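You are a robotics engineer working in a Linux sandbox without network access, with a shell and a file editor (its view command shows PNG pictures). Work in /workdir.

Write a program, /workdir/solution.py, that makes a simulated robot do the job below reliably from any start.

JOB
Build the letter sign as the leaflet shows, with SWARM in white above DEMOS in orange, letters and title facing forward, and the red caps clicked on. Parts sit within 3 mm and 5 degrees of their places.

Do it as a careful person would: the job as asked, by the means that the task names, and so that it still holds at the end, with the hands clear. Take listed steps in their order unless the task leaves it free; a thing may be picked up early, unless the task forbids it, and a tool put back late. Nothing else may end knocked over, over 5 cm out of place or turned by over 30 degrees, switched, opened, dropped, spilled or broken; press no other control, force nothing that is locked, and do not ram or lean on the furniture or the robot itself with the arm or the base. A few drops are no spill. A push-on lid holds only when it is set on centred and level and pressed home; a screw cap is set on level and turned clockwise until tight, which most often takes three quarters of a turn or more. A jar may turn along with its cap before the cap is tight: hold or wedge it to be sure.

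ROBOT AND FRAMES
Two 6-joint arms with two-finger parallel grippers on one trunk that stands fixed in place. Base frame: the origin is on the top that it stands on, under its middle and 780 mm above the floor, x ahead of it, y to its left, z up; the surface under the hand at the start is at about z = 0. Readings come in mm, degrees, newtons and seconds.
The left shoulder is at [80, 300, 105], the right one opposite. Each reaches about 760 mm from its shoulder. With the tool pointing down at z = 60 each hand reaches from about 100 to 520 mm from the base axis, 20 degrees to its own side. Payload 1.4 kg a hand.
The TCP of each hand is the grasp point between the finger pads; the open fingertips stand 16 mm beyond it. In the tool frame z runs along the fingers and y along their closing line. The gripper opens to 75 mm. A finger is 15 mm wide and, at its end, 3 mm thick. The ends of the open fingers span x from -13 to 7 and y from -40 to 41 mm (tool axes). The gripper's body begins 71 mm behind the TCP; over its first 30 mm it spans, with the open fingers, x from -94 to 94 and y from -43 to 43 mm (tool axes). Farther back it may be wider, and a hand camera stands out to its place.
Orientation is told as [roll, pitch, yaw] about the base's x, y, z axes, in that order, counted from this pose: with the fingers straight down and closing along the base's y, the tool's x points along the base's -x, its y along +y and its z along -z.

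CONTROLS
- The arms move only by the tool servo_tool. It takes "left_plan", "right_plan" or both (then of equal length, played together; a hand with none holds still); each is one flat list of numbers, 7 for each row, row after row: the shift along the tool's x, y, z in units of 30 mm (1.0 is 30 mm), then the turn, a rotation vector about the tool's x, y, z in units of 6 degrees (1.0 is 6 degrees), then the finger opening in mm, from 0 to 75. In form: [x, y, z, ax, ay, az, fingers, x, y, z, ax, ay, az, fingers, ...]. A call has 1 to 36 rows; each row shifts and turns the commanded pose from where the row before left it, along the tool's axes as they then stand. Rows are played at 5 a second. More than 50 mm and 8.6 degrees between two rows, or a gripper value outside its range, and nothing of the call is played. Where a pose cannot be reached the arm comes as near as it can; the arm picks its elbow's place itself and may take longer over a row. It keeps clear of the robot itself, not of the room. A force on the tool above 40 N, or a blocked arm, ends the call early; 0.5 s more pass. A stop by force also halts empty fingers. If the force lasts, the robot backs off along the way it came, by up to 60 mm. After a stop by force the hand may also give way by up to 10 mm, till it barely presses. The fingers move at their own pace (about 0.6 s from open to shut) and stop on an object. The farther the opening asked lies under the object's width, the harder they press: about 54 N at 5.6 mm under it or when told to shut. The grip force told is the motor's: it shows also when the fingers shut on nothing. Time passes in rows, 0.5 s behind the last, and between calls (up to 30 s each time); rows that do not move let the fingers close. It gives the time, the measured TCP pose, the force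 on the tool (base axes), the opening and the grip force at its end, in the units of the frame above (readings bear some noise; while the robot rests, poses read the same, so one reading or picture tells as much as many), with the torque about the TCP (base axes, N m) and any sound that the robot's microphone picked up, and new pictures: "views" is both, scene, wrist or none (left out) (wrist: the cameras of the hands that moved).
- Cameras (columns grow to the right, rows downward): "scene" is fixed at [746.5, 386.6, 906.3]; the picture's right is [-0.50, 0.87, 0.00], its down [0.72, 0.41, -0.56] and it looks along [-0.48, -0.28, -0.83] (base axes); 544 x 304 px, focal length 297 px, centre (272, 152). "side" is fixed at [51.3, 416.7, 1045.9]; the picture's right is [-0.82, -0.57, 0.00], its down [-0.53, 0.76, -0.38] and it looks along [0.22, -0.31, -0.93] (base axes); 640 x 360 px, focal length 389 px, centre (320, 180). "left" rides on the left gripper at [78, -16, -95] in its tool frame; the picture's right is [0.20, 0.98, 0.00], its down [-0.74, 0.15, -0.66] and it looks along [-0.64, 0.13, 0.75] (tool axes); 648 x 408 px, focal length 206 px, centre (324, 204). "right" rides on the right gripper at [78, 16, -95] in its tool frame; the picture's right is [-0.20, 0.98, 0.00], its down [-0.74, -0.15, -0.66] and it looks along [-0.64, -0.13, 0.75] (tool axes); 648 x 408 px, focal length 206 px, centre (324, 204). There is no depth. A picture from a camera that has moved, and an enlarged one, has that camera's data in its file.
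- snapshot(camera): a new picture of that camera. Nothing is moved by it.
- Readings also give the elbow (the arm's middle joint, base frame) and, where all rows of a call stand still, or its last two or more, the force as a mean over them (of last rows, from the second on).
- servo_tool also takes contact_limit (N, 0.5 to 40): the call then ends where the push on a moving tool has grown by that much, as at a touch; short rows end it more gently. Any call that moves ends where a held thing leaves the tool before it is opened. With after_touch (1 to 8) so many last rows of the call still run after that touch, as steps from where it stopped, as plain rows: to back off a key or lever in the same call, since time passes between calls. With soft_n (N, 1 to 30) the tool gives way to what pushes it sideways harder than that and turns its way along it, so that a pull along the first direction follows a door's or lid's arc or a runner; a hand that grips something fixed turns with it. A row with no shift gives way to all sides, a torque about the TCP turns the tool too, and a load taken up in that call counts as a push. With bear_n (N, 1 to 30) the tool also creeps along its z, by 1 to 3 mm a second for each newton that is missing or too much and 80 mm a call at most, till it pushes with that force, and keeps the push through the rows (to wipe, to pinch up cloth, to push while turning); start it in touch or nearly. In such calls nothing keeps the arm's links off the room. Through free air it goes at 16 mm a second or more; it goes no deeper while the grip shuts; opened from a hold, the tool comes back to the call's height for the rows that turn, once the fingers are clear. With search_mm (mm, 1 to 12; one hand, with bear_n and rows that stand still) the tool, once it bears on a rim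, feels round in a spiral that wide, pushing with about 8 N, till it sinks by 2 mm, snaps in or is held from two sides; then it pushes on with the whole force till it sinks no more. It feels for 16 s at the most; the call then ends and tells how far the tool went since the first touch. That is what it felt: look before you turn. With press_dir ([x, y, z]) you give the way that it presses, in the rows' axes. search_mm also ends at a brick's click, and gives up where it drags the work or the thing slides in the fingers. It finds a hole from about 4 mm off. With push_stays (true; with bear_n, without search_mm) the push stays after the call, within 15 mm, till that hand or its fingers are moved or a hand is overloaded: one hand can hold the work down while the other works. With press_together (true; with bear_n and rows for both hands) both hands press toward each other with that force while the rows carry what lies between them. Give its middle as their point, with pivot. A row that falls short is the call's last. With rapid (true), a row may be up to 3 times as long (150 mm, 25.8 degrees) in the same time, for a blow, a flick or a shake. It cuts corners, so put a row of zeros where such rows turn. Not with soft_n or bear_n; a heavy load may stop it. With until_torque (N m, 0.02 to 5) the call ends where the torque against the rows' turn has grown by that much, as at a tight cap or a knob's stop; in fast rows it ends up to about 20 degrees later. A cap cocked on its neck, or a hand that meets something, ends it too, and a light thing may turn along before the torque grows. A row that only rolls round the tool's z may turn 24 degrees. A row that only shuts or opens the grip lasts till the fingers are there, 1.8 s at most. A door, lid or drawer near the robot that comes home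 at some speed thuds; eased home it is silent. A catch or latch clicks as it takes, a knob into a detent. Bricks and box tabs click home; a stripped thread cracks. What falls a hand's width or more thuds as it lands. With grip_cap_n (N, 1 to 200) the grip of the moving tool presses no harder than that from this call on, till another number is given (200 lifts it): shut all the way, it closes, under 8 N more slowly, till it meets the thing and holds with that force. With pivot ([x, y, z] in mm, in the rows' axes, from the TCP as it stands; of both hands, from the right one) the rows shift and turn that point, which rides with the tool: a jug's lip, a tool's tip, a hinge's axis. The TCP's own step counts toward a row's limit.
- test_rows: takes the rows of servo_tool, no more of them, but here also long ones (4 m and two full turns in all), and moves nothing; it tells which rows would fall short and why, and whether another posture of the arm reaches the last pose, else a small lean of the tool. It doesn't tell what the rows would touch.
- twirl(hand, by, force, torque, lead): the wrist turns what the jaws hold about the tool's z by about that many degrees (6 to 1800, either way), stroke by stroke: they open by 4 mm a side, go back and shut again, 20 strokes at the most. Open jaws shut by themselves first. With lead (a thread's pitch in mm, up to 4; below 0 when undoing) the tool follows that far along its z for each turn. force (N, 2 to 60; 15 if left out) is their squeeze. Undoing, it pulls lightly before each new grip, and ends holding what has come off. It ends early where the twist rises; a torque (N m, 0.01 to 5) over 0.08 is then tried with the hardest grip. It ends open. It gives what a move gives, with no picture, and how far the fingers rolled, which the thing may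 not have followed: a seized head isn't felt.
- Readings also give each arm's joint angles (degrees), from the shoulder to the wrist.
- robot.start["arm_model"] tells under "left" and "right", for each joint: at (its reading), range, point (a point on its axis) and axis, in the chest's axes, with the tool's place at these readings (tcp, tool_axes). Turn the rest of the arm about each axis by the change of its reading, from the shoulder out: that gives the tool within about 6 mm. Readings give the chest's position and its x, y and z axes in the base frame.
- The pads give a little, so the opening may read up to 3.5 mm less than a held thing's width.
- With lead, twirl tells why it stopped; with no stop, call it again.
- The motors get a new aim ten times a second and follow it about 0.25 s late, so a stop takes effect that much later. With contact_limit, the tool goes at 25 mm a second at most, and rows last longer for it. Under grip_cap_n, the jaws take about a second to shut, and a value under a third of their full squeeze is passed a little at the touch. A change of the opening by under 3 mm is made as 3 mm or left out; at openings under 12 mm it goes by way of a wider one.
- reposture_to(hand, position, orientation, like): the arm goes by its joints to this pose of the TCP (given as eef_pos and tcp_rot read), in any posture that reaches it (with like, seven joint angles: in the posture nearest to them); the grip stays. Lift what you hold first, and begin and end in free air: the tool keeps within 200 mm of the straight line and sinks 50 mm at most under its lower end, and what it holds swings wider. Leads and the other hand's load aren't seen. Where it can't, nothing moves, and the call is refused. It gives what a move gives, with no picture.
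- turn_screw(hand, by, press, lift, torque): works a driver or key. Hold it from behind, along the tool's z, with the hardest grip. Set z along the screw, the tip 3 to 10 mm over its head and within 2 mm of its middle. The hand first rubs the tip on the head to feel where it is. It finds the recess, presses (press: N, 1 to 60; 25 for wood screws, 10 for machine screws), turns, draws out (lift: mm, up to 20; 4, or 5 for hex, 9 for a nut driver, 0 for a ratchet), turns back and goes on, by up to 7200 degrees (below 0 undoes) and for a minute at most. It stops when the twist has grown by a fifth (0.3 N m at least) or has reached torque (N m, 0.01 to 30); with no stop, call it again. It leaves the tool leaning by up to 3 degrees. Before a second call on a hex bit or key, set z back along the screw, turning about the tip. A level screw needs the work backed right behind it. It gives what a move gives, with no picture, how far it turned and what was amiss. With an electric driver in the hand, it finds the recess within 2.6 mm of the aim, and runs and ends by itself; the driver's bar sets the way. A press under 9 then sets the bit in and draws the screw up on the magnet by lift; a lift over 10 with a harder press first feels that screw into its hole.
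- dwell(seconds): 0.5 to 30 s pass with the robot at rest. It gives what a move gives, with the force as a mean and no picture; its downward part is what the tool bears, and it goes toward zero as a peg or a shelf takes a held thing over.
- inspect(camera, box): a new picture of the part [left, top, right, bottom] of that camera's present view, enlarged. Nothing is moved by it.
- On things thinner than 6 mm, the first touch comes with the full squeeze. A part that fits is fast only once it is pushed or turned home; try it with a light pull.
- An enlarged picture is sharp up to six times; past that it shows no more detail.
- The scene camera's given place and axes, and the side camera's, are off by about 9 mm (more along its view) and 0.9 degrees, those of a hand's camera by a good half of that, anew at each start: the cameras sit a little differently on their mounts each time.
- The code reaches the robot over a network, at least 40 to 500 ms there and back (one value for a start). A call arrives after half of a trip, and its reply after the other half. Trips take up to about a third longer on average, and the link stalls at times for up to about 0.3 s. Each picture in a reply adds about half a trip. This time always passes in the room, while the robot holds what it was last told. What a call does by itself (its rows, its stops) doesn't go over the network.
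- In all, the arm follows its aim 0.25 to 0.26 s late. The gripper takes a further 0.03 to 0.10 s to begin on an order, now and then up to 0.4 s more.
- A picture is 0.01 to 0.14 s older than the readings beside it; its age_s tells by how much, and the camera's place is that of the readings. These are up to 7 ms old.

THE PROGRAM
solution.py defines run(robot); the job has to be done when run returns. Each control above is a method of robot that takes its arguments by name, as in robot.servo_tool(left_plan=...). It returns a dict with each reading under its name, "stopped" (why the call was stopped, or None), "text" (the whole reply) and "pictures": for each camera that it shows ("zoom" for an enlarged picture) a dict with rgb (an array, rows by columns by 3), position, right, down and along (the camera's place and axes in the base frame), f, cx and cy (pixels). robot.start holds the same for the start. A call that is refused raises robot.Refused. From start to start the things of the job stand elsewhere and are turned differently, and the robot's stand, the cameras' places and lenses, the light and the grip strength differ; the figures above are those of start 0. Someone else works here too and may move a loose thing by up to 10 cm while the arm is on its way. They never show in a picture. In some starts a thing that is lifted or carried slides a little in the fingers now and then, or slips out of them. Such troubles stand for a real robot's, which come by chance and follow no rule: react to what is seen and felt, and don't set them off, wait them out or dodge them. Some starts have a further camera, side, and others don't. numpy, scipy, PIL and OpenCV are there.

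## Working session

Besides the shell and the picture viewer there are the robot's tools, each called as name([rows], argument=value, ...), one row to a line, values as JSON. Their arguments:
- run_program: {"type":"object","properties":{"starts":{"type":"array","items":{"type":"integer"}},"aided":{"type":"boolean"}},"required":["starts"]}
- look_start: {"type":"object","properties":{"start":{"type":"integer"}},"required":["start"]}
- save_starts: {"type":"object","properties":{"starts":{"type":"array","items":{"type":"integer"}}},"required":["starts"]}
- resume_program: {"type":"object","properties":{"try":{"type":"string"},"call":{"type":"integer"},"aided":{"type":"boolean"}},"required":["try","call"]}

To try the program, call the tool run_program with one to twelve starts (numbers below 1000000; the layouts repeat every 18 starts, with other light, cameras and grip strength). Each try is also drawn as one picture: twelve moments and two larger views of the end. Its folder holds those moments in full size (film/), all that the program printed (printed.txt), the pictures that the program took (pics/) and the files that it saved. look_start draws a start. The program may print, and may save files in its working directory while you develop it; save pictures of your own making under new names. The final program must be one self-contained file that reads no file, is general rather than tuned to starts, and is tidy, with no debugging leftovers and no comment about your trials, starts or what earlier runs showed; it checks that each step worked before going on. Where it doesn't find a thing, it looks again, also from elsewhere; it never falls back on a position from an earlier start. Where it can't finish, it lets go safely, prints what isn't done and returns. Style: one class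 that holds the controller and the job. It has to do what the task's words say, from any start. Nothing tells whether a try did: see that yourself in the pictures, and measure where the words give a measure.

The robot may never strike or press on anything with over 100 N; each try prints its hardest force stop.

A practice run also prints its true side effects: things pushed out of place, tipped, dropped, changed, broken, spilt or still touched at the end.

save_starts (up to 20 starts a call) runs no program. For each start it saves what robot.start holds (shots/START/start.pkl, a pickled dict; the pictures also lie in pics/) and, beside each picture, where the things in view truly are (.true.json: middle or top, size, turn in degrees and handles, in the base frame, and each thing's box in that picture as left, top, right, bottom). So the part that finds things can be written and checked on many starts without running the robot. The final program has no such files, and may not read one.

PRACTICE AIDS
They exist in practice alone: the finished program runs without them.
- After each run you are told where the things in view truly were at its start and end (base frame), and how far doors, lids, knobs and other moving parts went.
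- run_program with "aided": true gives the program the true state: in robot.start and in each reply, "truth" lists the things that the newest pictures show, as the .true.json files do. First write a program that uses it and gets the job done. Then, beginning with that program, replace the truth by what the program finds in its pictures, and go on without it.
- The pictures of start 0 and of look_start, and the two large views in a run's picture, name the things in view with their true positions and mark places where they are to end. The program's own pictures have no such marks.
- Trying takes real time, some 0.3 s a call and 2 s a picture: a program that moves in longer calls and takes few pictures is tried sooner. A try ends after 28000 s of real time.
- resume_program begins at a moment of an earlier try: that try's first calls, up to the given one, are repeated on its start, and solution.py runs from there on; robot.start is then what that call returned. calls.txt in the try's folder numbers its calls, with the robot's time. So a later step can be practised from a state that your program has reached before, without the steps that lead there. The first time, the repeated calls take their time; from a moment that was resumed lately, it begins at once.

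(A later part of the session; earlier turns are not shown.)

```bash
cd /workdir; cat src/p8_plan.py src/p9_job.py
```

```text
    # ------------------------------------------------------------ choosing grasps

    def goal(self, seat):
        """A seat's pose in the room. A rail on the risers follows their pins."""
        pose = (self.pose(seat.on.part) if seat.on.part else self.goal(seat.on)) @ seat.pose
        if seat.pins and all(pin.part for pin in seat.pins):
            left, right = (carry(inverse(pose) @ self.pose(pin.part), [0, 0, 95]) for pin in seat.pins)
            pose = pose @ shift(*(left + right)[:2] / 2) @ turn(2, (right - left)[1] / (2 * PIN_X) / DEGREE)
        return pose

    def grasp_costs(self, arm, part, poses, grasps, seat=None):
        """The cost of each grasp on a part at each of these poses; infinite where the hand can't be there."""
        tools = poses[:, None] @ grasps.poses
        lean = 180 - tilt_of(tools)
        steepest = 62 if seat is None else 19 if seat.kind is CAP else 32
        costs = np.where(lean < steepest, grasps.costs + 3 * (lean / steepest) ** 2, np.inf)
        at = np.nonzero(lean < steepest)
        joints = self.joints_for(arm, np.array([tools[at], shift(z=seat.depth + 14 if seat else 20) @ tools[at], tools[at] @ shift(z=-30)]), 1)
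        room = np.minimum(joint_room(joints), body_gap(joints) * 0.7 + 0.5).min(0)
        costs[at] += np.where(room > 2.5 - self.leeway / 3, 3 * ramp(room, 12, 2.5) ** 2, np.inf)
        boxes, left = self.obstacles(arm, [part]), np.argwhere(np.isfinite(costs))
        for first in range(0, len(left), 2000):
            at = tuple(left[first:first + 2000].T)
            openings = grasps.widths[at[1]] + 2 * (RELEASE_GAP if seat else FINGER_GAP)
            gaps = clearances(carry(tools[at], skin_at(openings)), boxes)
            costs[at] += np.where(gaps.min(1) > 1 - self.leeway, ((9 - gaps).clip(0) ** 2).sum(1) / 16, np.inf)
            costs[at] += 12 * ramp(clearances(carry(tools[at], wake_at(openings)), boxes).min(1), 8, 0) ** 2
        for culprit, tool in self.mishaps:
            if culprit is arm:
                costs += 4 * (np.linalg.norm(tools[..., :3, 3] - tool[:3, 3], axis=-1) < 40) * ramp(
                    (tools[..., :3, :3] * tool[:3, :3]).sum((-1, -2)), 2.6, 3)
        return costs

    def free_spots(self, part):
        """Open, level places to put a part down: some that both arms reach, and some for each arm alone."""
        spots = self.tiles(30, 15) @ np.eye(2, 3)
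        spots[:, 2] = self.ground(spots)
        rim = spots[:, None] + circle(min(2 * part.kind.shape.radius, 110) + 12) @ np.eye(2, 3)
        spots = spots[np.ptp(self.ground(rim), axis=1) == 0]
        discs = spots[:, None] + np.vstack([circle(size)[::2] for size in (30, 70, 120, 170)]) @ np.eye(2, 3) + 10 * UP
        gaps = clearances(discs.reshape(-1, 1, 3), self.obstacles(self.busy, [part], False)).min(1).reshape(len(spots), -1)
        merit = gaps.clip(0).mean(1) - 100 * (gaps[:, :24].min(1) < 5)
        reach = np.array([np.linalg.norm((spots - SHOULDER[side])[:, :2], axis=1) for side in SIDES])
        chosen = []
        for strain in [(reach.max(0) - 380).clip(0)] * 4 + list((abs(reach - 330) - 50).clip(0)):
            chosen.append(spots[np.argmax(merit - strain / 8)])
            merit -= 100 * (np.linalg.norm(spots - chosen[-1], axis=1) < 50)
        return chosen

    def stages(self, part):
        """Poses in which a part can be put down on the way, and slightly tilted ones from which it drops into these."""
        kind, upright = part.kind, tilt_of(self.pose(part)) < 30
        rests = [kind.rests[0]]
        if not upright:
            rests.append(max(kind.rests, key=lambda rest: rest[2, :3] @ self.pose(part)[2, :3]))
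        if rests[-1][2, 2] < -0.5:
            rests.append(kind.rests[1])
        level = np.array([shift(*spot) @ yaw @ rest for spot in self.free_spots(part) for rest in rests
                          for yaw in turn(2, np.arange(0, 360, 15 if upright else 30))])
        points = kind.shape.points[::len(kind.shape.points) // 100 + 1]
        level = level[clearances(carry(level, points), self.obstacles(self.busy, [part], False)).min(1) > 10]
        poses = level @ turn(0, [0] if upright else [0, -12, 12])[:, None]
        lowest = carry(poses, kind.shape.points)[..., 2].min(-1)
        poses[..., 2, 3] += lowest[0] - lowest
        return poses

    def places(self, part, detours):
        """Where a part may be let go, with the cost still to come from there, and each arm's least cost of each grasp.
        A part whose turn has not come may only be put down."""
        kind, places = part.kind, []
        seat = next(seat for seat in self.seats if seat.kind is kind and not seat.part)
        for (height, tilt, cost), alike in itertools.product(seat.releases, kind.alike):
            local = shift(z=height) @ turn(0, tilt) @ alike
            places.append(Record(seat=seat, local=local, pose=self.goal(seat) @ local, cost=cost))
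        poses, ahead = np.array([place.pose for place in places]), np.array([[place.cost] for place in places])
        onward = np.array([(self.grasp_costs(arm, part, poses, kind.grasps, seat) + ahead).min(0) for arm in self.arms])
        roundabout = np.full_like(onward, np.inf)
        if seat is not self.seat:
            places, onward = [], onward.clip(None, 20)
        poses = self.stages(part) if detours else np.zeros(0)
        if poses.size:
            costs = np.array([self.grasp_costs(arm, part, poses.reshape(-1, 4, 4), kind.grasps) for arm in self.arms])
            costs = costs.reshape(2, *poses.shape[:2], -1)
            for _ in range(3):
                ahead = DETOUR + (costs[:, 0] + onward[:, None]).min((0, 2)) + (np.arange(len(poses)) > 0)[:, None]
                roundabout = (costs + ahead[..., None]).min((1, 2))
                onward = np.minimum(onward, roundabout)
            places += [Record(seat=None, pose=poses[at], rest=poses[0, at[1]], cost=min(cost, 100))
                       for at, cost in np.ndenumerate(ahead)]
        return places, onward if seat is self.seat else roundabout

    def choose_grasp(self, parts):
        """The one of these parts, the arm and the grasp that lead to the part's seat at the least cost."""
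        offers = []
        for detours in (False, True):
            for part in parts:
                kind, onward = part.kind, self.places(part, detours)[1]
                for arm, ahead in zip(self.arms, onward):
                    costs = self.grasp_costs(arm, part, self.pose(part) @ kind.alike, kind.grasps) + ahead
                    alike, grasp = np.unravel_index(costs.argmin(), costs.shape)
                    offers.append(Record(cost=costs.min(), part=part, arm=arm, width=kind.grasps.widths[grasp],
                                         alike=kind.alike[alike], pose=kind.alike[alike] @ kind.grasps.poses[grasp]))
            best = min(offers, key=lambda offer: offer.cost)
            if best.cost < DETOUR + 3:
                break
        return best

    def hindrances(self, parts, cost):
        """The loose parts that make it much harder to bring one of these parts to its seat."""
        spots = np.array([self.goal(self.seat), *map(self.pose, parts)])[:, :3, 3]
        near = [part for part in self.loose() if part not in parts
                and np.linalg.norm(spots - self.pose(part)[:3, 3], axis=1).min() < 140 + part.kind.shape.radius]
        self.ignored, found = near, []
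        least = self.choose_grasp(parts).cost
        for part in near if least < cost - DETOUR else ():
            self.ignored = [other for other in near if other is not part]
            if self.choose_grasp(parts).cost > least + 2.5:
                found.append(part)
        self.ignored = []
        return found

    def next_grasp(self):
        """The grasp on a part for the present seat, or on one that has to make way for it."""
        parts = self.loose(self.seat.kind)
        grasp = self.choose_grasp(parts)
        if grasp.cost > 9 and (hindrances := self.hindrances(parts, grasp.cost)):
            clearing = self.choose_grasp(hindrances)
            grasp = clearing if np.isfinite(clearing.cost) else grasp
        if np.isinf(grasp.cost):
            for part in parts:
                self.mistrust(part)
            raise RuntimeError(f"no grasp on the {self.seat.kind.name} leads to its seat")
        return grasp

    def has_slid(self, part):
        """Whether a held part has slid too far for its camera, which sees it edge-on, to place it by."""
        corners = part.kind.shape.corners
        return part.kind not in (RAIL, RISER) and np.linalg.norm(carry(part.error, corners) - corners, axis=1).max() > 6

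    def last_places(self, arm):
        """Where the held part came from, and places to let go with the fingers straight down, however it lies in them."""
        tools = np.array([shift(*spot) @ yaw @ DOWN for spot in self.free_spots(arm.holds) for yaw in turn(2, np.arange(0, 360, 30))])
        tools[:, 2, 3] += self.cloud(arm)[:, 2].max() + 3
        return [Record(seat=None, pose=pose, rest=pose, cost=150 if pose is arm.holds.origin else 200)
                for pose in [arm.holds.origin, *tools @ arm.holds.step @ arm.holds.error]]

    def choose_place(self, arm):
        """Where the hand best lets go of what it holds. A part that has slid, or keeps missing its seat, is put down."""
        grasp = Record(poses=inverse(arm.holds.step @ arm.holds.error)[None], widths=np.array([arm.width]), costs=np.zeros(1))
        offers, regrasp = [(np.inf, None)], self.has_slid(arm.holds) or arm.holds.strikes >= 2
        for detours in (False, True):
            places = self.places(arm.holds, detours)[0] + (self.last_places(arm) if detours else [])
            for group in ([place for place in places if place.seat], [place for place in places if not place.seat]):
                if group and not (group[0].seat and regrasp):
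                    costs = self.grasp_costs(arm, arm.holds, np.array([place.pose for place in group]), grasp, group[0].seat)
                    offers += [(cost + place.cost, place) for cost, place in zip(costs[:, 0], group)]
            cost, place = min(offers, key=lambda offer: offer[0])
            if cost < DETOUR + 3:
                break
        if place is None:
            raise RuntimeError(f"there is no place to put the {arm.holds.kind.name}")
        return place

    # ------------------------------------------------------------ the job

    def watch(self, arm, points, restless, wide=False):
        """Looks at these points, and tells how well each part in view is borne out. wide: look all round first."""
        supports = self.study(self.look(arm), [part for part in self.parts if part is not arm.holds], restless) if wide else {}
        for part, support in self.study(self.look(arm, points), self.parts, restless).items():
            supports[part] = max(support, supports.get(part, 0))
        return supports

    def miss(self, arm, tool, away, points):
        """How far these points of the tool lie beside their line to the given pose."""
        errors = carry(self.pose(arm.tool), points) - carry(tool, points)
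        return np.linalg.norm(errors - np.outer(errors @ away, away), axis=1).max()

    def grip_doubt(self, part, mm, degrees):
        """The doubt about a held part that may have moved by this much along the pads."""
        onto = adjoint(inverse(part.step @ part.error))
        return onto @ doubts([mm, 0.3, mm], [0.6, degrees, 0.4]) @ onto.T

    def pick(self, grasp):
        arm, part = grasp.arm, grasp.part
        arm.opening = min(grasp.width + 2 * FINGER_GAP, WIDE_OPEN)
        tool = self.pose(part) @ grasp.pose
        self.mishaps.append((arm, tool))
        hover = self.way_out(arm, tool, -tool[:3, 2], 12)
        self.travel(arm, self.joints_for(arm, tool @ shift(z=-hover)))
        self.doubt[part.slot, part.slot] += self.sliding_doubt(part, 0.7)
        near = min(hover, 48)
        for i, back in enumerate((near - 5, near - 8, near - 9, 0)):
            pose = self.pose(part)
            points = carry(pose, part.kind.shape.corners.clip(-40, 100) if part.kind is not RAIL else RAIL.shape.corners)
            if self.watch(arm, points, [(part, np.eye(4), self.sliding_doubt(part, 4))], i == 0).get(part, 0) < 0.35:
                self.mishaps.pop()
                self.mistrust(part)
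                raise RuntimeError(f"the {part.kind.name} is not where it was")
            tool = self.pose(part) @ grasp.pose
            if back == 0 or (self.miss(arm, tool, tool[:3, 2], [[0, 0, 16]]) < 1.8 and (i or hover < 56)):
                break
            self.glide(arm, tool @ shift(z=-back))
        for tolerance in (2.2, 2.2, 4):
            self.glide(arm, tool)
            if np.linalg.norm((self.pose(arm.tool) - tool)[:3, 3]) < tolerance:
                break
        else:
            self.mistrust(part)
            raise RuntimeError(f"the fingers met something beside the {part.kind.name}")
        if not -4.5 < self.set_fingers(arm, 0) - grasp.width < 3:
            self.set_fingers(arm, grasp.width + 2 * FINGER_GAP)
            self.mistrust(part)
            raise RuntimeError(f"the {part.kind.name} was not gripped")
        self.mishaps.pop()
        offset = to_twist(inverse(self.pose(arm.tool)) @ tool) * [1, 0, 1, 0, 1, 0]
        pose = self.pose(arm.tool) @ from_twist(offset) @ inverse(grasp.pose) @ grasp.alike
        self.settle(part, arm.tool, pose, 0)
        self.doubt[part.slot, part.slot] = self.grip_doubt(part, 0.8, 1.2)
        arm.holds, arm.width, part.strikes, part.origin = part, grasp.width, 0, pose
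        self.withdraw(arm, 8)

    def watch_load(self, arm, points, others=(), wide=False):
        """Like watch; the held part may have slid down between the fingers, or been pushed round in them."""
        part = arm.holds
        down = -self.pose(part)[2, :3]
        for slides, mm, degrees in (((3, 6.5, 10, 14), 1.2, 2.5), ((0, 10), 5, 12)):
            slack = self.grip_doubt(part, mm, degrees)
            supports = self.watch(arm, points, [(part, shift(*down * slide), slack) for slide in slides] + list(others), wide)
            if supports.get(part, 0) > (0.5 if part.kind.colour == "red" else 0.38):
                break
        return supports

    def tool_for(self, arm, place):
        pose = self.goal(place.seat) @ place.local if place.seat else place.pose
        return pose @ inverse(arm.holds.step @ arm.holds.error)

    def let_go(self, arm, parent, pose, doubt, gap):
        part = arm.holds
        self.relax(arm)
        arm.holds, part.strikes = None, 0
        self.settle(part, parent, pose, doubt)
        self.set_fingers(arm, arm.width + 2 * gap)
        self.withdraw(arm, 15)

    def put_down(self, arm, place):
        """Puts the held part down on the way to its seat."""
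        part, tool = arm.holds, self.tool_for(arm, place)
        self.mishaps.append((arm, tool))
        self.travel(arm, self.joints_for(arm, shift(z=self.way_out(arm, tool, UP, 12)) @ tool))
        self.watch_load(arm, carry(self.pose(part), part.kind.shape.corners), wide=True)
        for height in (4, -2, -6, -10):
            self.glide(arm, shift(z=height) @ self.tool_for(arm, place))
            error = (self.pose(part) - place.pose)[:3, 3]
            if error[2] > height + 7 or (height < 0 and error[2] < 3 and not self.has_slid(part)):
                break
        if error[2] > 8 and len(self.mishaps) < 4:
            raise RuntimeError(f"something is under the {part.kind.name}")
        self.mishaps.pop()
        pose, part.sure = shift(*error[:2]) @ place.rest, abs(error[2]) < 4 and place.cost < 200 and not self.has_slid(part)
        self.let_go(arm, None, pose, self.resting_doubt(part.kind, pose, 2), FINGER_GAP)

    def line_up(self, arm, place):
        """Brings the held part over its seat, just above the rim."""
        part, seat, base = arm.holds, place.seat, self.seats[0].part
        rim = seat.depth - place.local[2, 3]
        self.doubt[base.slot, base.slot] += doubts([0.6, 0.6, 0.15], [0.02, 0.02, 0.15])
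        for i, gap in enumerate((8, 4.5, 3, 5, 3, None)):
            corners = part.kind.shape.corners
            points = np.vstack([carry(self.pose(part), corners), carry(self.goal(seat) @ shift(z=seat.depth), corners[::2] * 1.3)])
            supports = self.watch_load(arm, points, [(base, np.eye(4), self.sliding_doubt(base, 3))] * (i == 0), i == 0)
            if supports.get(part, 0) < 0.33:
                raise RuntimeError(f"the {part.kind.name} is not seen well in the hand")
            if self.has_slid(part):
                raise RuntimeError(f"the {part.kind.name} has slid in the fingers")
            if i == 0 and max(supports.get(other.part, 0) for other in self.seats) < 0.35:
                base.sure = False
                raise RuntimeError("the sign is not where it was")
            tool, up = self.tool_for(arm, place), self.goal(seat)[:3, 2]
            feet = carry(part.step @ part.error, corners[::2])
            if gap is None or (i > 1 and self.miss(arm, tool, up, feet) < 0.9):
                return tool, up, rim
            self.glide(arm, shift(*up * (rim + gap)) @ tool)

    def height_over(self, arm, tool, up):
        """How far the held part's highest corner is above where it would be with the tool at this pose."""
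        feet = carry(arm.holds.step @ arm.holds.error, arm.holds.kind.shape.corners[::2])
        return ((carry(self.pose(arm.tool), feet) - carry(tool, feet)) @ up).max()

    def feel_in(self, arm, tool, up):
        """Bears on the seat's rim and feels round till the held part sinks in. Gives the tool's pose over the place found."""
        self.relax(arm)
        self.servo(arm, [0] * 6 + [arm.opening], bear_n=10, search_mm=4, press_dir=(-up @ tool[:3, :3]).tolist())
        aside = (self.pose(arm.tool) - tool)[:3, 3]
        return shift(*aside - up * (aside @ up)) @ tool

    def press_home(self, arm, tool, up):
        """Presses a cap on, harder each time, till it snaps. The command allows for how the joints give way."""
        joints = self.joints_for(arm, tool)
        for newtons in (7, 16, 24, 31, 38):
            if self.snapped or abs(self.height_over(arm, tool, up)) > 4.5 or self.force(arm) > 30:
                break
            self.play(arm, np.linspace(arm.command, joints + self.yielding(arm, -newtons), 5)[1:])
        self.play(arm, np.linspace(arm.command, joints, 5)[1:])
        if self.snapped or abs(self.height_over(arm, tool, up)) > 4.5:
            return self.snapped
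        self.glide(arm, shift(*up * 7) @ self.pose(arm.tool))
        return self.height_over(arm, tool, up) < 2

    def enter(self, arm, tool, up, rim, feel):
        """Lowers the held part into its seat, and tells whether it went home. feel: feel for the seat if it sticks."""
        self.snapped = False
        for height in ([rim - 9] if rim > 14 else []) + [-1.5]:
            limit = max(height, 0) + min(3.5, rim / 2)
            self.glide(arm, shift(*up * height) @ tool, 4)
            if self.height_over(arm, tool, up) > limit and self.force(arm) < 5:
                self.glide(arm, shift(*up * (height - 3.5)) @ tool, 4)
            if self.height_over(arm, tool, up) > limit and feel and arm.holds.kind is not RAIL:
                tool = self.feel_in(arm, tool, up)
            if self.height_over(arm, tool, up) > limit and not self.snapped:
                return False
        return arm.holds.kind is not CAP or self.press_home(arm, tool, up)

    def insert(self, arm, place):
        """Puts the held part into its seat, lets go and checks it."""
        part, seat, tool = arm.holds, place.seat, self.tool_for(arm, place)
        self.mishaps.append((arm, tool))
        up = self.goal(seat)[:3, 2]
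        self.travel(arm, self.joints_for(arm, shift(*up * self.way_out(arm, tool, up, seat.depth - place.local[2, 3] + 12)) @ tool))
        for feel in (False, part.kind is CAP, True):
            tool, up, rim = self.line_up(arm, place)
            if self.enter(arm, tool, up, rim, feel):
                break
            self.glide(arm, shift(*up * (rim + 14)) @ tool)
            self.doubt[part.slot, part.slot] += self.grip_doubt(part, 1, 1.5)
        else:
            part.strikes += 1
            raise RuntimeError(f"the {seat.name} does not go in")
        self.mishaps.pop()
        self.let_go(arm, seat.on.part, self.goal(seat), doubts([0.5, 0.5, 0.2], [0.3, 15 / part.kind.shape.radius, 30 / part.kind.shape.radius]), RELEASE_GAP)
        seat.part = part
        self.verify(seat, arm)

    def verify(self, seat, arm):
        """Looks at a part in its seat, if need be from other sides too."""
        points, views = carry(self.pose(seat.part), seat.kind.shape.corners), []
        others = self.tour(self.arms, points.mean(0)[None], None, 3, 0.3)
        for arm in itertools.chain([arm], (view.arm for view in others)):
            self.study(self.look(arm), self.parts)
            views.append(self.look(arm, points))
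            if self.study(views[-1], self.parts).get(seat.part, 0) > 0.48:
                return
        if not self.sits_right(seat, views):
            raise RuntimeError(f"the {seat.name} does not sit right")

    def sits_right(self, seat, views, twins=()):
        """Whether these views show a part in its seat, rather than beside it, on its rim or as one of these twins.
        If they don't, the part counts as loose again."""
        part, kind, pose = seat.part, seat.kind, self.pose(seat.part)
        guesses = [(pose, 0.5)] + [(pose @ twin, 0.5) for twin in twins] + [(shift(z=seat.depth * i / 2) @ pose, 3) for i in range(3)]
        finds = [judge(views, kind, guess, doubts(mm, mm * 100 / kind.shape.radius), self.bodies([part, self.board]))
                 for guess, mm in guesses]
        found = max(finds, key=lambda find: find.merit + (find is finds[0]) * (8 + abs(find.merit) / 4))
        seen = found.score > 0.33 or found.merit > 0
        if seen and np.linalg.norm(carry(found.pose, kind.shape.corners) - carry(pose, kind.shape.corners), axis=1).max() < 3:
            return True
        seat.part = None
        self.settle(part, None, found.pose, doubts(1, 100 / kind.shape.radius))
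        if not seen:
            self.lose(part)
        return False

    def fell_in(self, seat):
        """Whether a part that was lost over its seat lies in it or on it. A cap there is still loose."""
        part, lost = self.add_part(seat.kind, self.goal(seat), fresh=False), list(self.lost)
        self.settle(part, seat.on.part, self.goal(seat), doubts(0.5, 30 / seat.kind.shape.radius))
        seat.part = part
        if self.sits_right(seat, self.close_ups([part])[0], seat.kind.twins[1:2]) and seat.kind is CAP:
            seat.part = None
            self.settle(part, None, self.pose(part), doubts(1, 3))
        self.lost = lost
        return part in self.parts

    def review(self):
        """Checks that the letters and the title of the finished sign are still in their seats, facing forward."""
        seats = [seat for seat in self.seats if seat.part and seat.kind.face == 1]
        for seat, album in zip(seats, self.close_ups([seat.part for seat in seats])):
            if album and not self.sits_right(seat, album, seat.kind.twins[1:3 - len(seat.kind.alike)]):
                print(f"The {seat.name} has to be put in again.")

    def loaded(self):
        return next((arm for arm in self.arms if arm.holds), None)

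    def advance(self):
        """Takes the next step toward filling the present seat."""
        self.note(self.reply)
        unsure, loaded = [part for part in self.loose() if not part.sure], self.loaded()
        if not self.seats[0].part.sure:
            self.find_sign()
        elif loaded:
            place = self.choose_place(loaded)
            (self.insert if place.seat else self.put_down)(loaded, place)
        elif unsure:
            self.confirm(unsure)
        elif self.lost:
            kind, near = self.lost.pop()
            over_seat = kind is self.seat.kind and near is not None and np.hypot(*(near - self.goal(self.seat)[:3, 3])[:2]) < 25
            if kind in self.missing(kind.colour) and not (over_seat and self.fell_in(self.seat)):
                self.search(kind, near)
        elif not self.loose(self.seat.kind):
            self.search(self.seat.kind)
        else:
            self.pick(self.next_grasp())

    def attempt(self, step):
        """Takes a step, and tells whether it worked. After one that did not, the hand first draws back."""
        try:
            if self.troubled:
                self.troubled, self.floor = False, 0
                self.withdraw(self.busy)
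            step()
        except Exception as error:
            print(f"Trying again: {error}")
            self.troubled = True
        return not self.troubled

    def fill(self, seat):
        """Works at a seat till it is filled. With each trouble, the hand may come a little closer to things."""
        self.seat, self.mishaps, troubles = seat, [], 0
        for _ in range(50):
            self.leeway = min(troubles * 0.7, 3)
            troubles += not self.attempt(self.advance)
            if seat.part or troubles > 12:
                break
        return bool(seat.part)

    def rest(self):
        """Puts down what the hand still holds, and parks the arm."""
        self.seat = None
        if loaded := self.loaded():
            self.put_down(loaded, self.choose_place(loaded))
        self.travel(self.busy, parked(self.busy.side))

    def build(self):
        surveyed = any(self.attempt(self.survey) for _ in range(3))
        for _ in range(3 * surveyed):
            if not all(self.fill(seat) for seat in self.seats if not seat.part):
                break
            if self.attempt(self.review) and all(seat.part for seat in self.seats):
                break
        any(self.attempt(self.rest) for _ in range(4))
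        undone = [seat.name for seat in self.seats if not seat.part]
        print("Not done: " + ", ".join(undone) if undone else "The sign is built.")


def run(robot):
    SignBuilder(robot).build()
```

```bash
cd /workdir; cat src/p1_geometry.py
```

```text
"""Builds the letter sign with two arms, guided by the cameras on their hands.

The hands first survey the table. The parts are recognised by their outlines, and the same pictures
calibrate the arms. Then the parts are moved in the leaflet's order. Each is measured before the grip,
in the hand and over its seat, and checked once it is let go.

Lengths are in mm, joint angles in degrees, poses are 4 x 4 matrices, and a twist is a small shift and
a small turn (radians) along a frame's own axes. A part's frame has its origin in the middle of its
underside, x in the reading direction, y to the back and z up.
"""
import contextlib
import itertools
from types import SimpleNamespace

import cv2
import numpy as np
from scipy.linalg import block_diag
from scipy.spatial import cKDTree
from scipy.spatial.transform import Rotation

# Records are equal only to themselves, so they can be looked up in lists.
Record = type("Record", (SimpleNamespace,), {"__eq__": object.__eq__, "__ne__": object.__ne__, "__hash__": object.__hash__})
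SIDES = ("left", "right")
BOARD_TOP = 6.0
DEGREE = np.pi / 180
UP = np.array([0, 0, 1.0])


# ---------------------------------------------------------------- poses

def shift(x=0.0, y=0.0, z=0.0):
    pose = np.eye(4)
    pose[:3, 3] = x, y, z
    return pose


def turn(axis, degrees):
    """A turn about x (0), y (1) or z (2); an array of angles gives an array of poses."""
    angle = np.radians(degrees)
    pose = np.zeros(np.shape(angle) + (4, 4))
    a, b = (axis + 1) % 3, (axis + 2) % 3
    pose[..., axis, axis] = pose[..., 3, 3] = 1
    pose[..., a, a] = pose[..., b, b] = np.cos(angle)
    pose[..., b, a] = np.sin(angle)
    pose[..., a, b] = -pose[..., b, a]
    return pose


def inverse(pose):
    back = np.array(pose)
    back[..., :3, :3] = np.swapaxes(pose[..., :3, :3], -1, -2)
    back[..., :3, 3:] = -back[..., :3, :3] @ pose[..., :3, 3:]
    return back


def carry(pose, points):
    """Points of a frame as seen from outside it."""
    return np.asarray(points, float) @ np.swapaxes(pose[..., :3, :3], -1, -2) + (
        pose[:3, 3] if pose.ndim == 2 else pose[..., None, :3, 3])


def from_twist(twist):
    pose = shift(*twist[:3])
    pose[:3, :3] = cv2.Rodrigues(np.array(twist[3:], float))[0]
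    return pose


def to_twist(pose):
    return np.r_[pose[:3, 3], Rotation.from_matrix(pose[:3, :3]).as_rotvec()]


def adjoint(pose):
    """Turns a twist of the frame at this pose into a twist of the outer frame."""
    x, y, z = pose[:3, 3]
    out = np.zeros((6, 6))
    out[:3, :3] = out[3:, 3:] = pose[:3, :3]
    out[:3, 3:] = np.array([[0, -z, y], [z, 0, -x], [-y, x, 0]]) @ pose[:3, :3]
    return out


def spread(pose, across, height, tilt, yaw):
    """The covariance of a frame's twist, from doubts told along the room's axes (mm and degrees)."""
    into = np.kron(np.eye(2), pose[:3, :3].T)
    return into @ doubts([across, across, height], [tilt, tilt, yaw]) @ into.T


def between(start, end, count):
    """Poses on the straight way to end, without start."""
    twist = to_twist(inverse(start) @ end)
    return np.array([start @ from_twist(twist * (i + 1) / count) for i in range(count)])


def doubts(mm, degrees):
    """The covariance of a frame's twist, from doubts told along its own axes."""
    return np.diag(np.r_[np.broadcast_to(mm, 3), np.broadcast_to(degrees, 3) * DEGREE] ** 2)


def lattice(*axes):
    return np.stack(np.meshgrid(*axes, indexing="ij"), -1).reshape(-1, len(axes))


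def unit(vectors):
    return vectors / (np.linalg.norm(vectors, axis=-1, keepdims=True) + 1e-9)


def ramp(value, low, high):
    return np.clip((value - low) / (high - low), 0, 1)


def box_gaps(points, half):
    """The distance of points from a box round the origin; negative inside it."""
    gaps = abs(points) - half
    return np.linalg.norm(gaps.clip(0), axis=-1) + gaps.max(-1).clip(None, 0)


def yaw_of(pose):
    return np.degrees(np.arctan2(pose[1, 0], pose[0, 0]))


def tilt_of(pose):
    return np.degrees(np.arccos(np.clip(pose[..., 2, 2], -1, 1)))


# ---------------------------------------------------------------- the arms

DOWN = np.diag([-1.0, 1, -1, 1])
SHOULDER = {"left": np.array([60.0, 300, 105]), "right": np.array([60.0, -300, 105])}
JOINT_SIGN = {"left": np.array([-1, 1, 1, 1, 1, 1]), "right": np.array([1, 1, 1, 1, -1, -1])}
JOINT_AXES = (2, 1, 1, 1, 0, 2)
LINKS = (shift(20), shift(z=264), shift(245, 0, 60), shift(z=-74), shift(), shift(-44, 0, -166.3) @ DOWN)
LOWEST = np.array([-148.0, -88, -88, -178, -88, -118])
HIGHEST = np.array([148.0, 118, 85, -2, 88, 118])
# The play of each joint's gear, to either side (degrees), and its stiffness (N mm a degree).
PLAY = np.array([0.16, 0.04, 0.015, 0.09, 0.085, 0.03])
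STIFFNESS = np.array([80, 80, 80, 10, 10, 10]) * 1000 * DEGREE
# The hand as the controller's guard takes it: balls (x, y, z, radius) in the tool's frame.
HAND_BALLS = np.array([(x, sign * y, z, radius) for sign in (1, -1)
                       for x, y, z, radius in ((1, 40, 4, 7), (-14, 28, -56, 38), (77, 11, -106, 19), (-64, 33, -63, 32))])


def joint_frames(side, joints):
    """The frames of the six joints and of the tool."""
    joints = np.asarray(joints, float)
    frame, frames = shift(*SHOULDER[side]), []
    for i, (axis, link) in enumerate(zip(JOINT_AXES, LINKS)):
        frames.append(frame @ turn(axis, joints[..., i]))
        frame = frames[-1] @ link
    return frames + [frame]


def forward(side, joints):
    return joint_frames(side, joints)[-1]


def backward(side, tool):
    """The elbow-up joint angles for tool poses; NaN where they are out of reach."""
    wrist = tool[..., :3, 3] + tool[..., :3, :3] @ [-44, 0, -166.3] - SHOULDER[side]
    swing = np.degrees(np.arctan2(wrist[..., 1], wrist[..., 0]))
    hand = turn(2, -swing) @ tool @ DOWN
    pitch = np.arctan2(hand[..., 0, 2], hand[..., 2, 2])
    out = np.hypot(wrist[..., 0], wrist[..., 1]) - 20 + 74 * np.sin(pitch)
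    up = wrist[..., 2] + 74 * np.cos(pitch)
    upper, fore = 264, np.hypot(245, 60)
    cosine = (out ** 2 + up ** 2 - upper ** 2 - fore ** 2) / (2 * upper * fore)
    bend = np.arccos(np.where(abs(cosine) < 1, cosine, np.nan))
    lift = np.arctan2(out, up) - np.arctan2(fore * np.sin(bend), upper + fore * np.cos(bend))
    elbow = bend - np.arctan2(245, 60)
    roll = -np.arcsin(np.clip(hand[..., 1, 2], -1, 1))
    twirl = np.arctan2(hand[..., 1, 0], hand[..., 1, 1])
    return np.degrees(np.stack([swing * DEGREE, lift, elbow, pitch - lift - elbow, roll, twirl], -1))


def joint_room(joints):
    """Degrees left to the nearest limit; a nearly stretched elbow counts as one."""
    room = np.minimum(joints - LOWEST, HIGHEST - joints).min(-1)
    return np.nan_to_num(np.minimum(room, joints[..., 2] + 62), nan=-90)


def body_gap(joints):
    """How far the hand is from the room that the controller keeps free round the arms' feet and this arm's own links."""
    frames = joint_frames("left", joints)
    balls = carry(frames[-1], HAND_BALLS[:, :3])
    feet = abs(balls - [55, 300, 0])
    feet[..., 1] = np.minimum(feet[..., 1], 570 - feet[..., 1])
    gaps = (box_gaps(feet, [24, 89, 51]) - 17,
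            box_gaps(carry(inverse(frames[0]), balls) - [14, 0, -105], [19, 0, 111]) - 33,
            box_gaps(carry(inverse(frames[1]), balls) - [1, 0, 132], [11, 15, 132]) - 27)
    return np.nan_to_num((np.min(gaps, 0) - HAND_BALLS[:, 3]).min(-1))


def tool_jacobian(side, joints):
    """The tool's twist for one radian of each joint."""
    frames = joint_frames(side, joints)
    back = inverse(frames[-1])
    return np.stack([adjoint(back @ frame)[:, 3 + axis] for frame, axis in zip(frames, JOINT_AXES)], 1)


def dead_band(joints):
    """How far friction and play keep each moving joint behind its command."""
    return PLAY + [0.24, 0.55 + 0.0095 * max(joints[1], 0), 0.45, 0.45, 0.45, 0.3]


def parked(side):
    return np.array([8.0 if side == "left" else -8.0, -22, 5, -22, 0, 0])


def row_share(start, end, mm, degrees):
    """How many rows of this size the way between two poses takes."""
    twist = to_twist(inverse(start) @ end)
    return max(np.linalg.norm(twist[:3]) / mm, np.linalg.norm(twist[3:]) / DEGREE / degrees)


def read_tool(reply, side):
    pose = shift(*reply[side + "_eef_pos"])
    pose[:3, :3] = Rotation.from_euler("xyz", reply[side + "_tcp_rot"], degrees=True).as_matrix()
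    return pose @ DOWN


def read_joints(reply, side):
    """The joint angles, taken from the tool's pose, whose reading is the finer one."""
    told = np.array(reply[side + "_joint angles"])[[0, 1, 3, 4, 5, 6]] - [0, 0, 90, 90, 90, 0]
    told = told * JOINT_SIGN[side]
    solved = backward(side, read_tool(reply, side))
    return solved if np.abs(told - solved).max() < 0.5 else told


# ---------------------------------------------------------------- the hands

# A finger's cross-sections: z, x from, x to and thickness. y counts outward from the pad.
FINGER = np.array([(16.2, -6.5, 5.2, 2.7), (-12.3, -30, 6.2, 6.8), (-38, -51, 6.4, 17.2), (-52, -94, 6.4, 24.7),
                   (-66, -94, 6.4, 24.7)])
WIDE_OPEN = 75


def hand_skin():
    """Points on a shut hand, and the way that each goes for a millimetre of opening."""
    finger = []
    for z in (16.2, *range(11, -67, -7)):
        far, near, thick = (np.interp(-z, -FINGER[:, 0], column) for column in FINGER.T[1:])
        finger += [(x, thick, z) for x in np.linspace(far, near, int((near - far) / 8) + 2)] + [(far, 0, z), (near, 0, z)]
    body = [lattice(np.linspace(-94, 12, 14), np.linspace(-43, 43, 11), [-60]),
            lattice(np.linspace(-94, 12, 6), [-43, 0, 43], [-78, -95]),
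            lattice(np.linspace(22, 93, 8), np.linspace(-29, 29, 7), [-82]), lattice([40, 66, 93], [-29, 0, 29], [-110]),
            lattice([-84, -44, -4], [-40, 0, 40], [-150, -200])]
    points = np.vstack([finger, np.array(finger) * [1, -1, 1], *body])
    moves = np.zeros_like(points)
    moves[:2 * len(finger), 1] = np.repeat([0.5, -0.5], len(finger))
    return points, moves


SKIN, SKIN_MOVES = hand_skin()
FAR = 30.0


def skin_at(opening):
    return SKIN + SKIN_MOVES * np.asarray(opening)[..., None, None]


def wake_at(opening):
    """Points that the hand's widest part and its camera pass as it comes in along its fingers."""
    fingers = lattice([-94, -60, -25, 6], [-1, 1], np.arange(-78, -165, -12.0))
    camera = lattice([93], [-29, -10, 10, 29], np.arange(-82, -145, -12.0))
    widening = np.vstack([fingers * [0, 1, 0], 0 * camera])
    return np.vstack([fingers, camera]) + widening * (np.asarray(opening)[..., None, None] / 2 + FINGER[-1, 3] - 1)


def clearances(clouds, boxes):
    """The distance, up to FAR, of each cloud of points from each box, given as (pose, half its size)."""
    points = clouds.reshape(-1, 3).astype("f4")
    x, y, z = points.T.copy()
    least = np.full((len(boxes), len(clouds)), FAR)
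    for row, (pose, half) in zip(least, boxes):
        middle, reach = pose[:3, 3].tolist(), (abs(pose[:3, :3]) @ half + FAR).tolist()
        near = np.flatnonzero((z < middle[2] + reach[2]) & (abs(x - middle[0]) < reach[0]) & (abs(y - middle[1]) < reach[1]))
        gaps = abs((points[near] - middle) @ pose[:3, :3]).T - np.reshape(half, (3, 1))
        np.minimum.at(row, near // clouds.shape[1], np.linalg.norm(gaps.clip(0), axis=0) + gaps.max(0).clip(None, 0))
    return least.T
```

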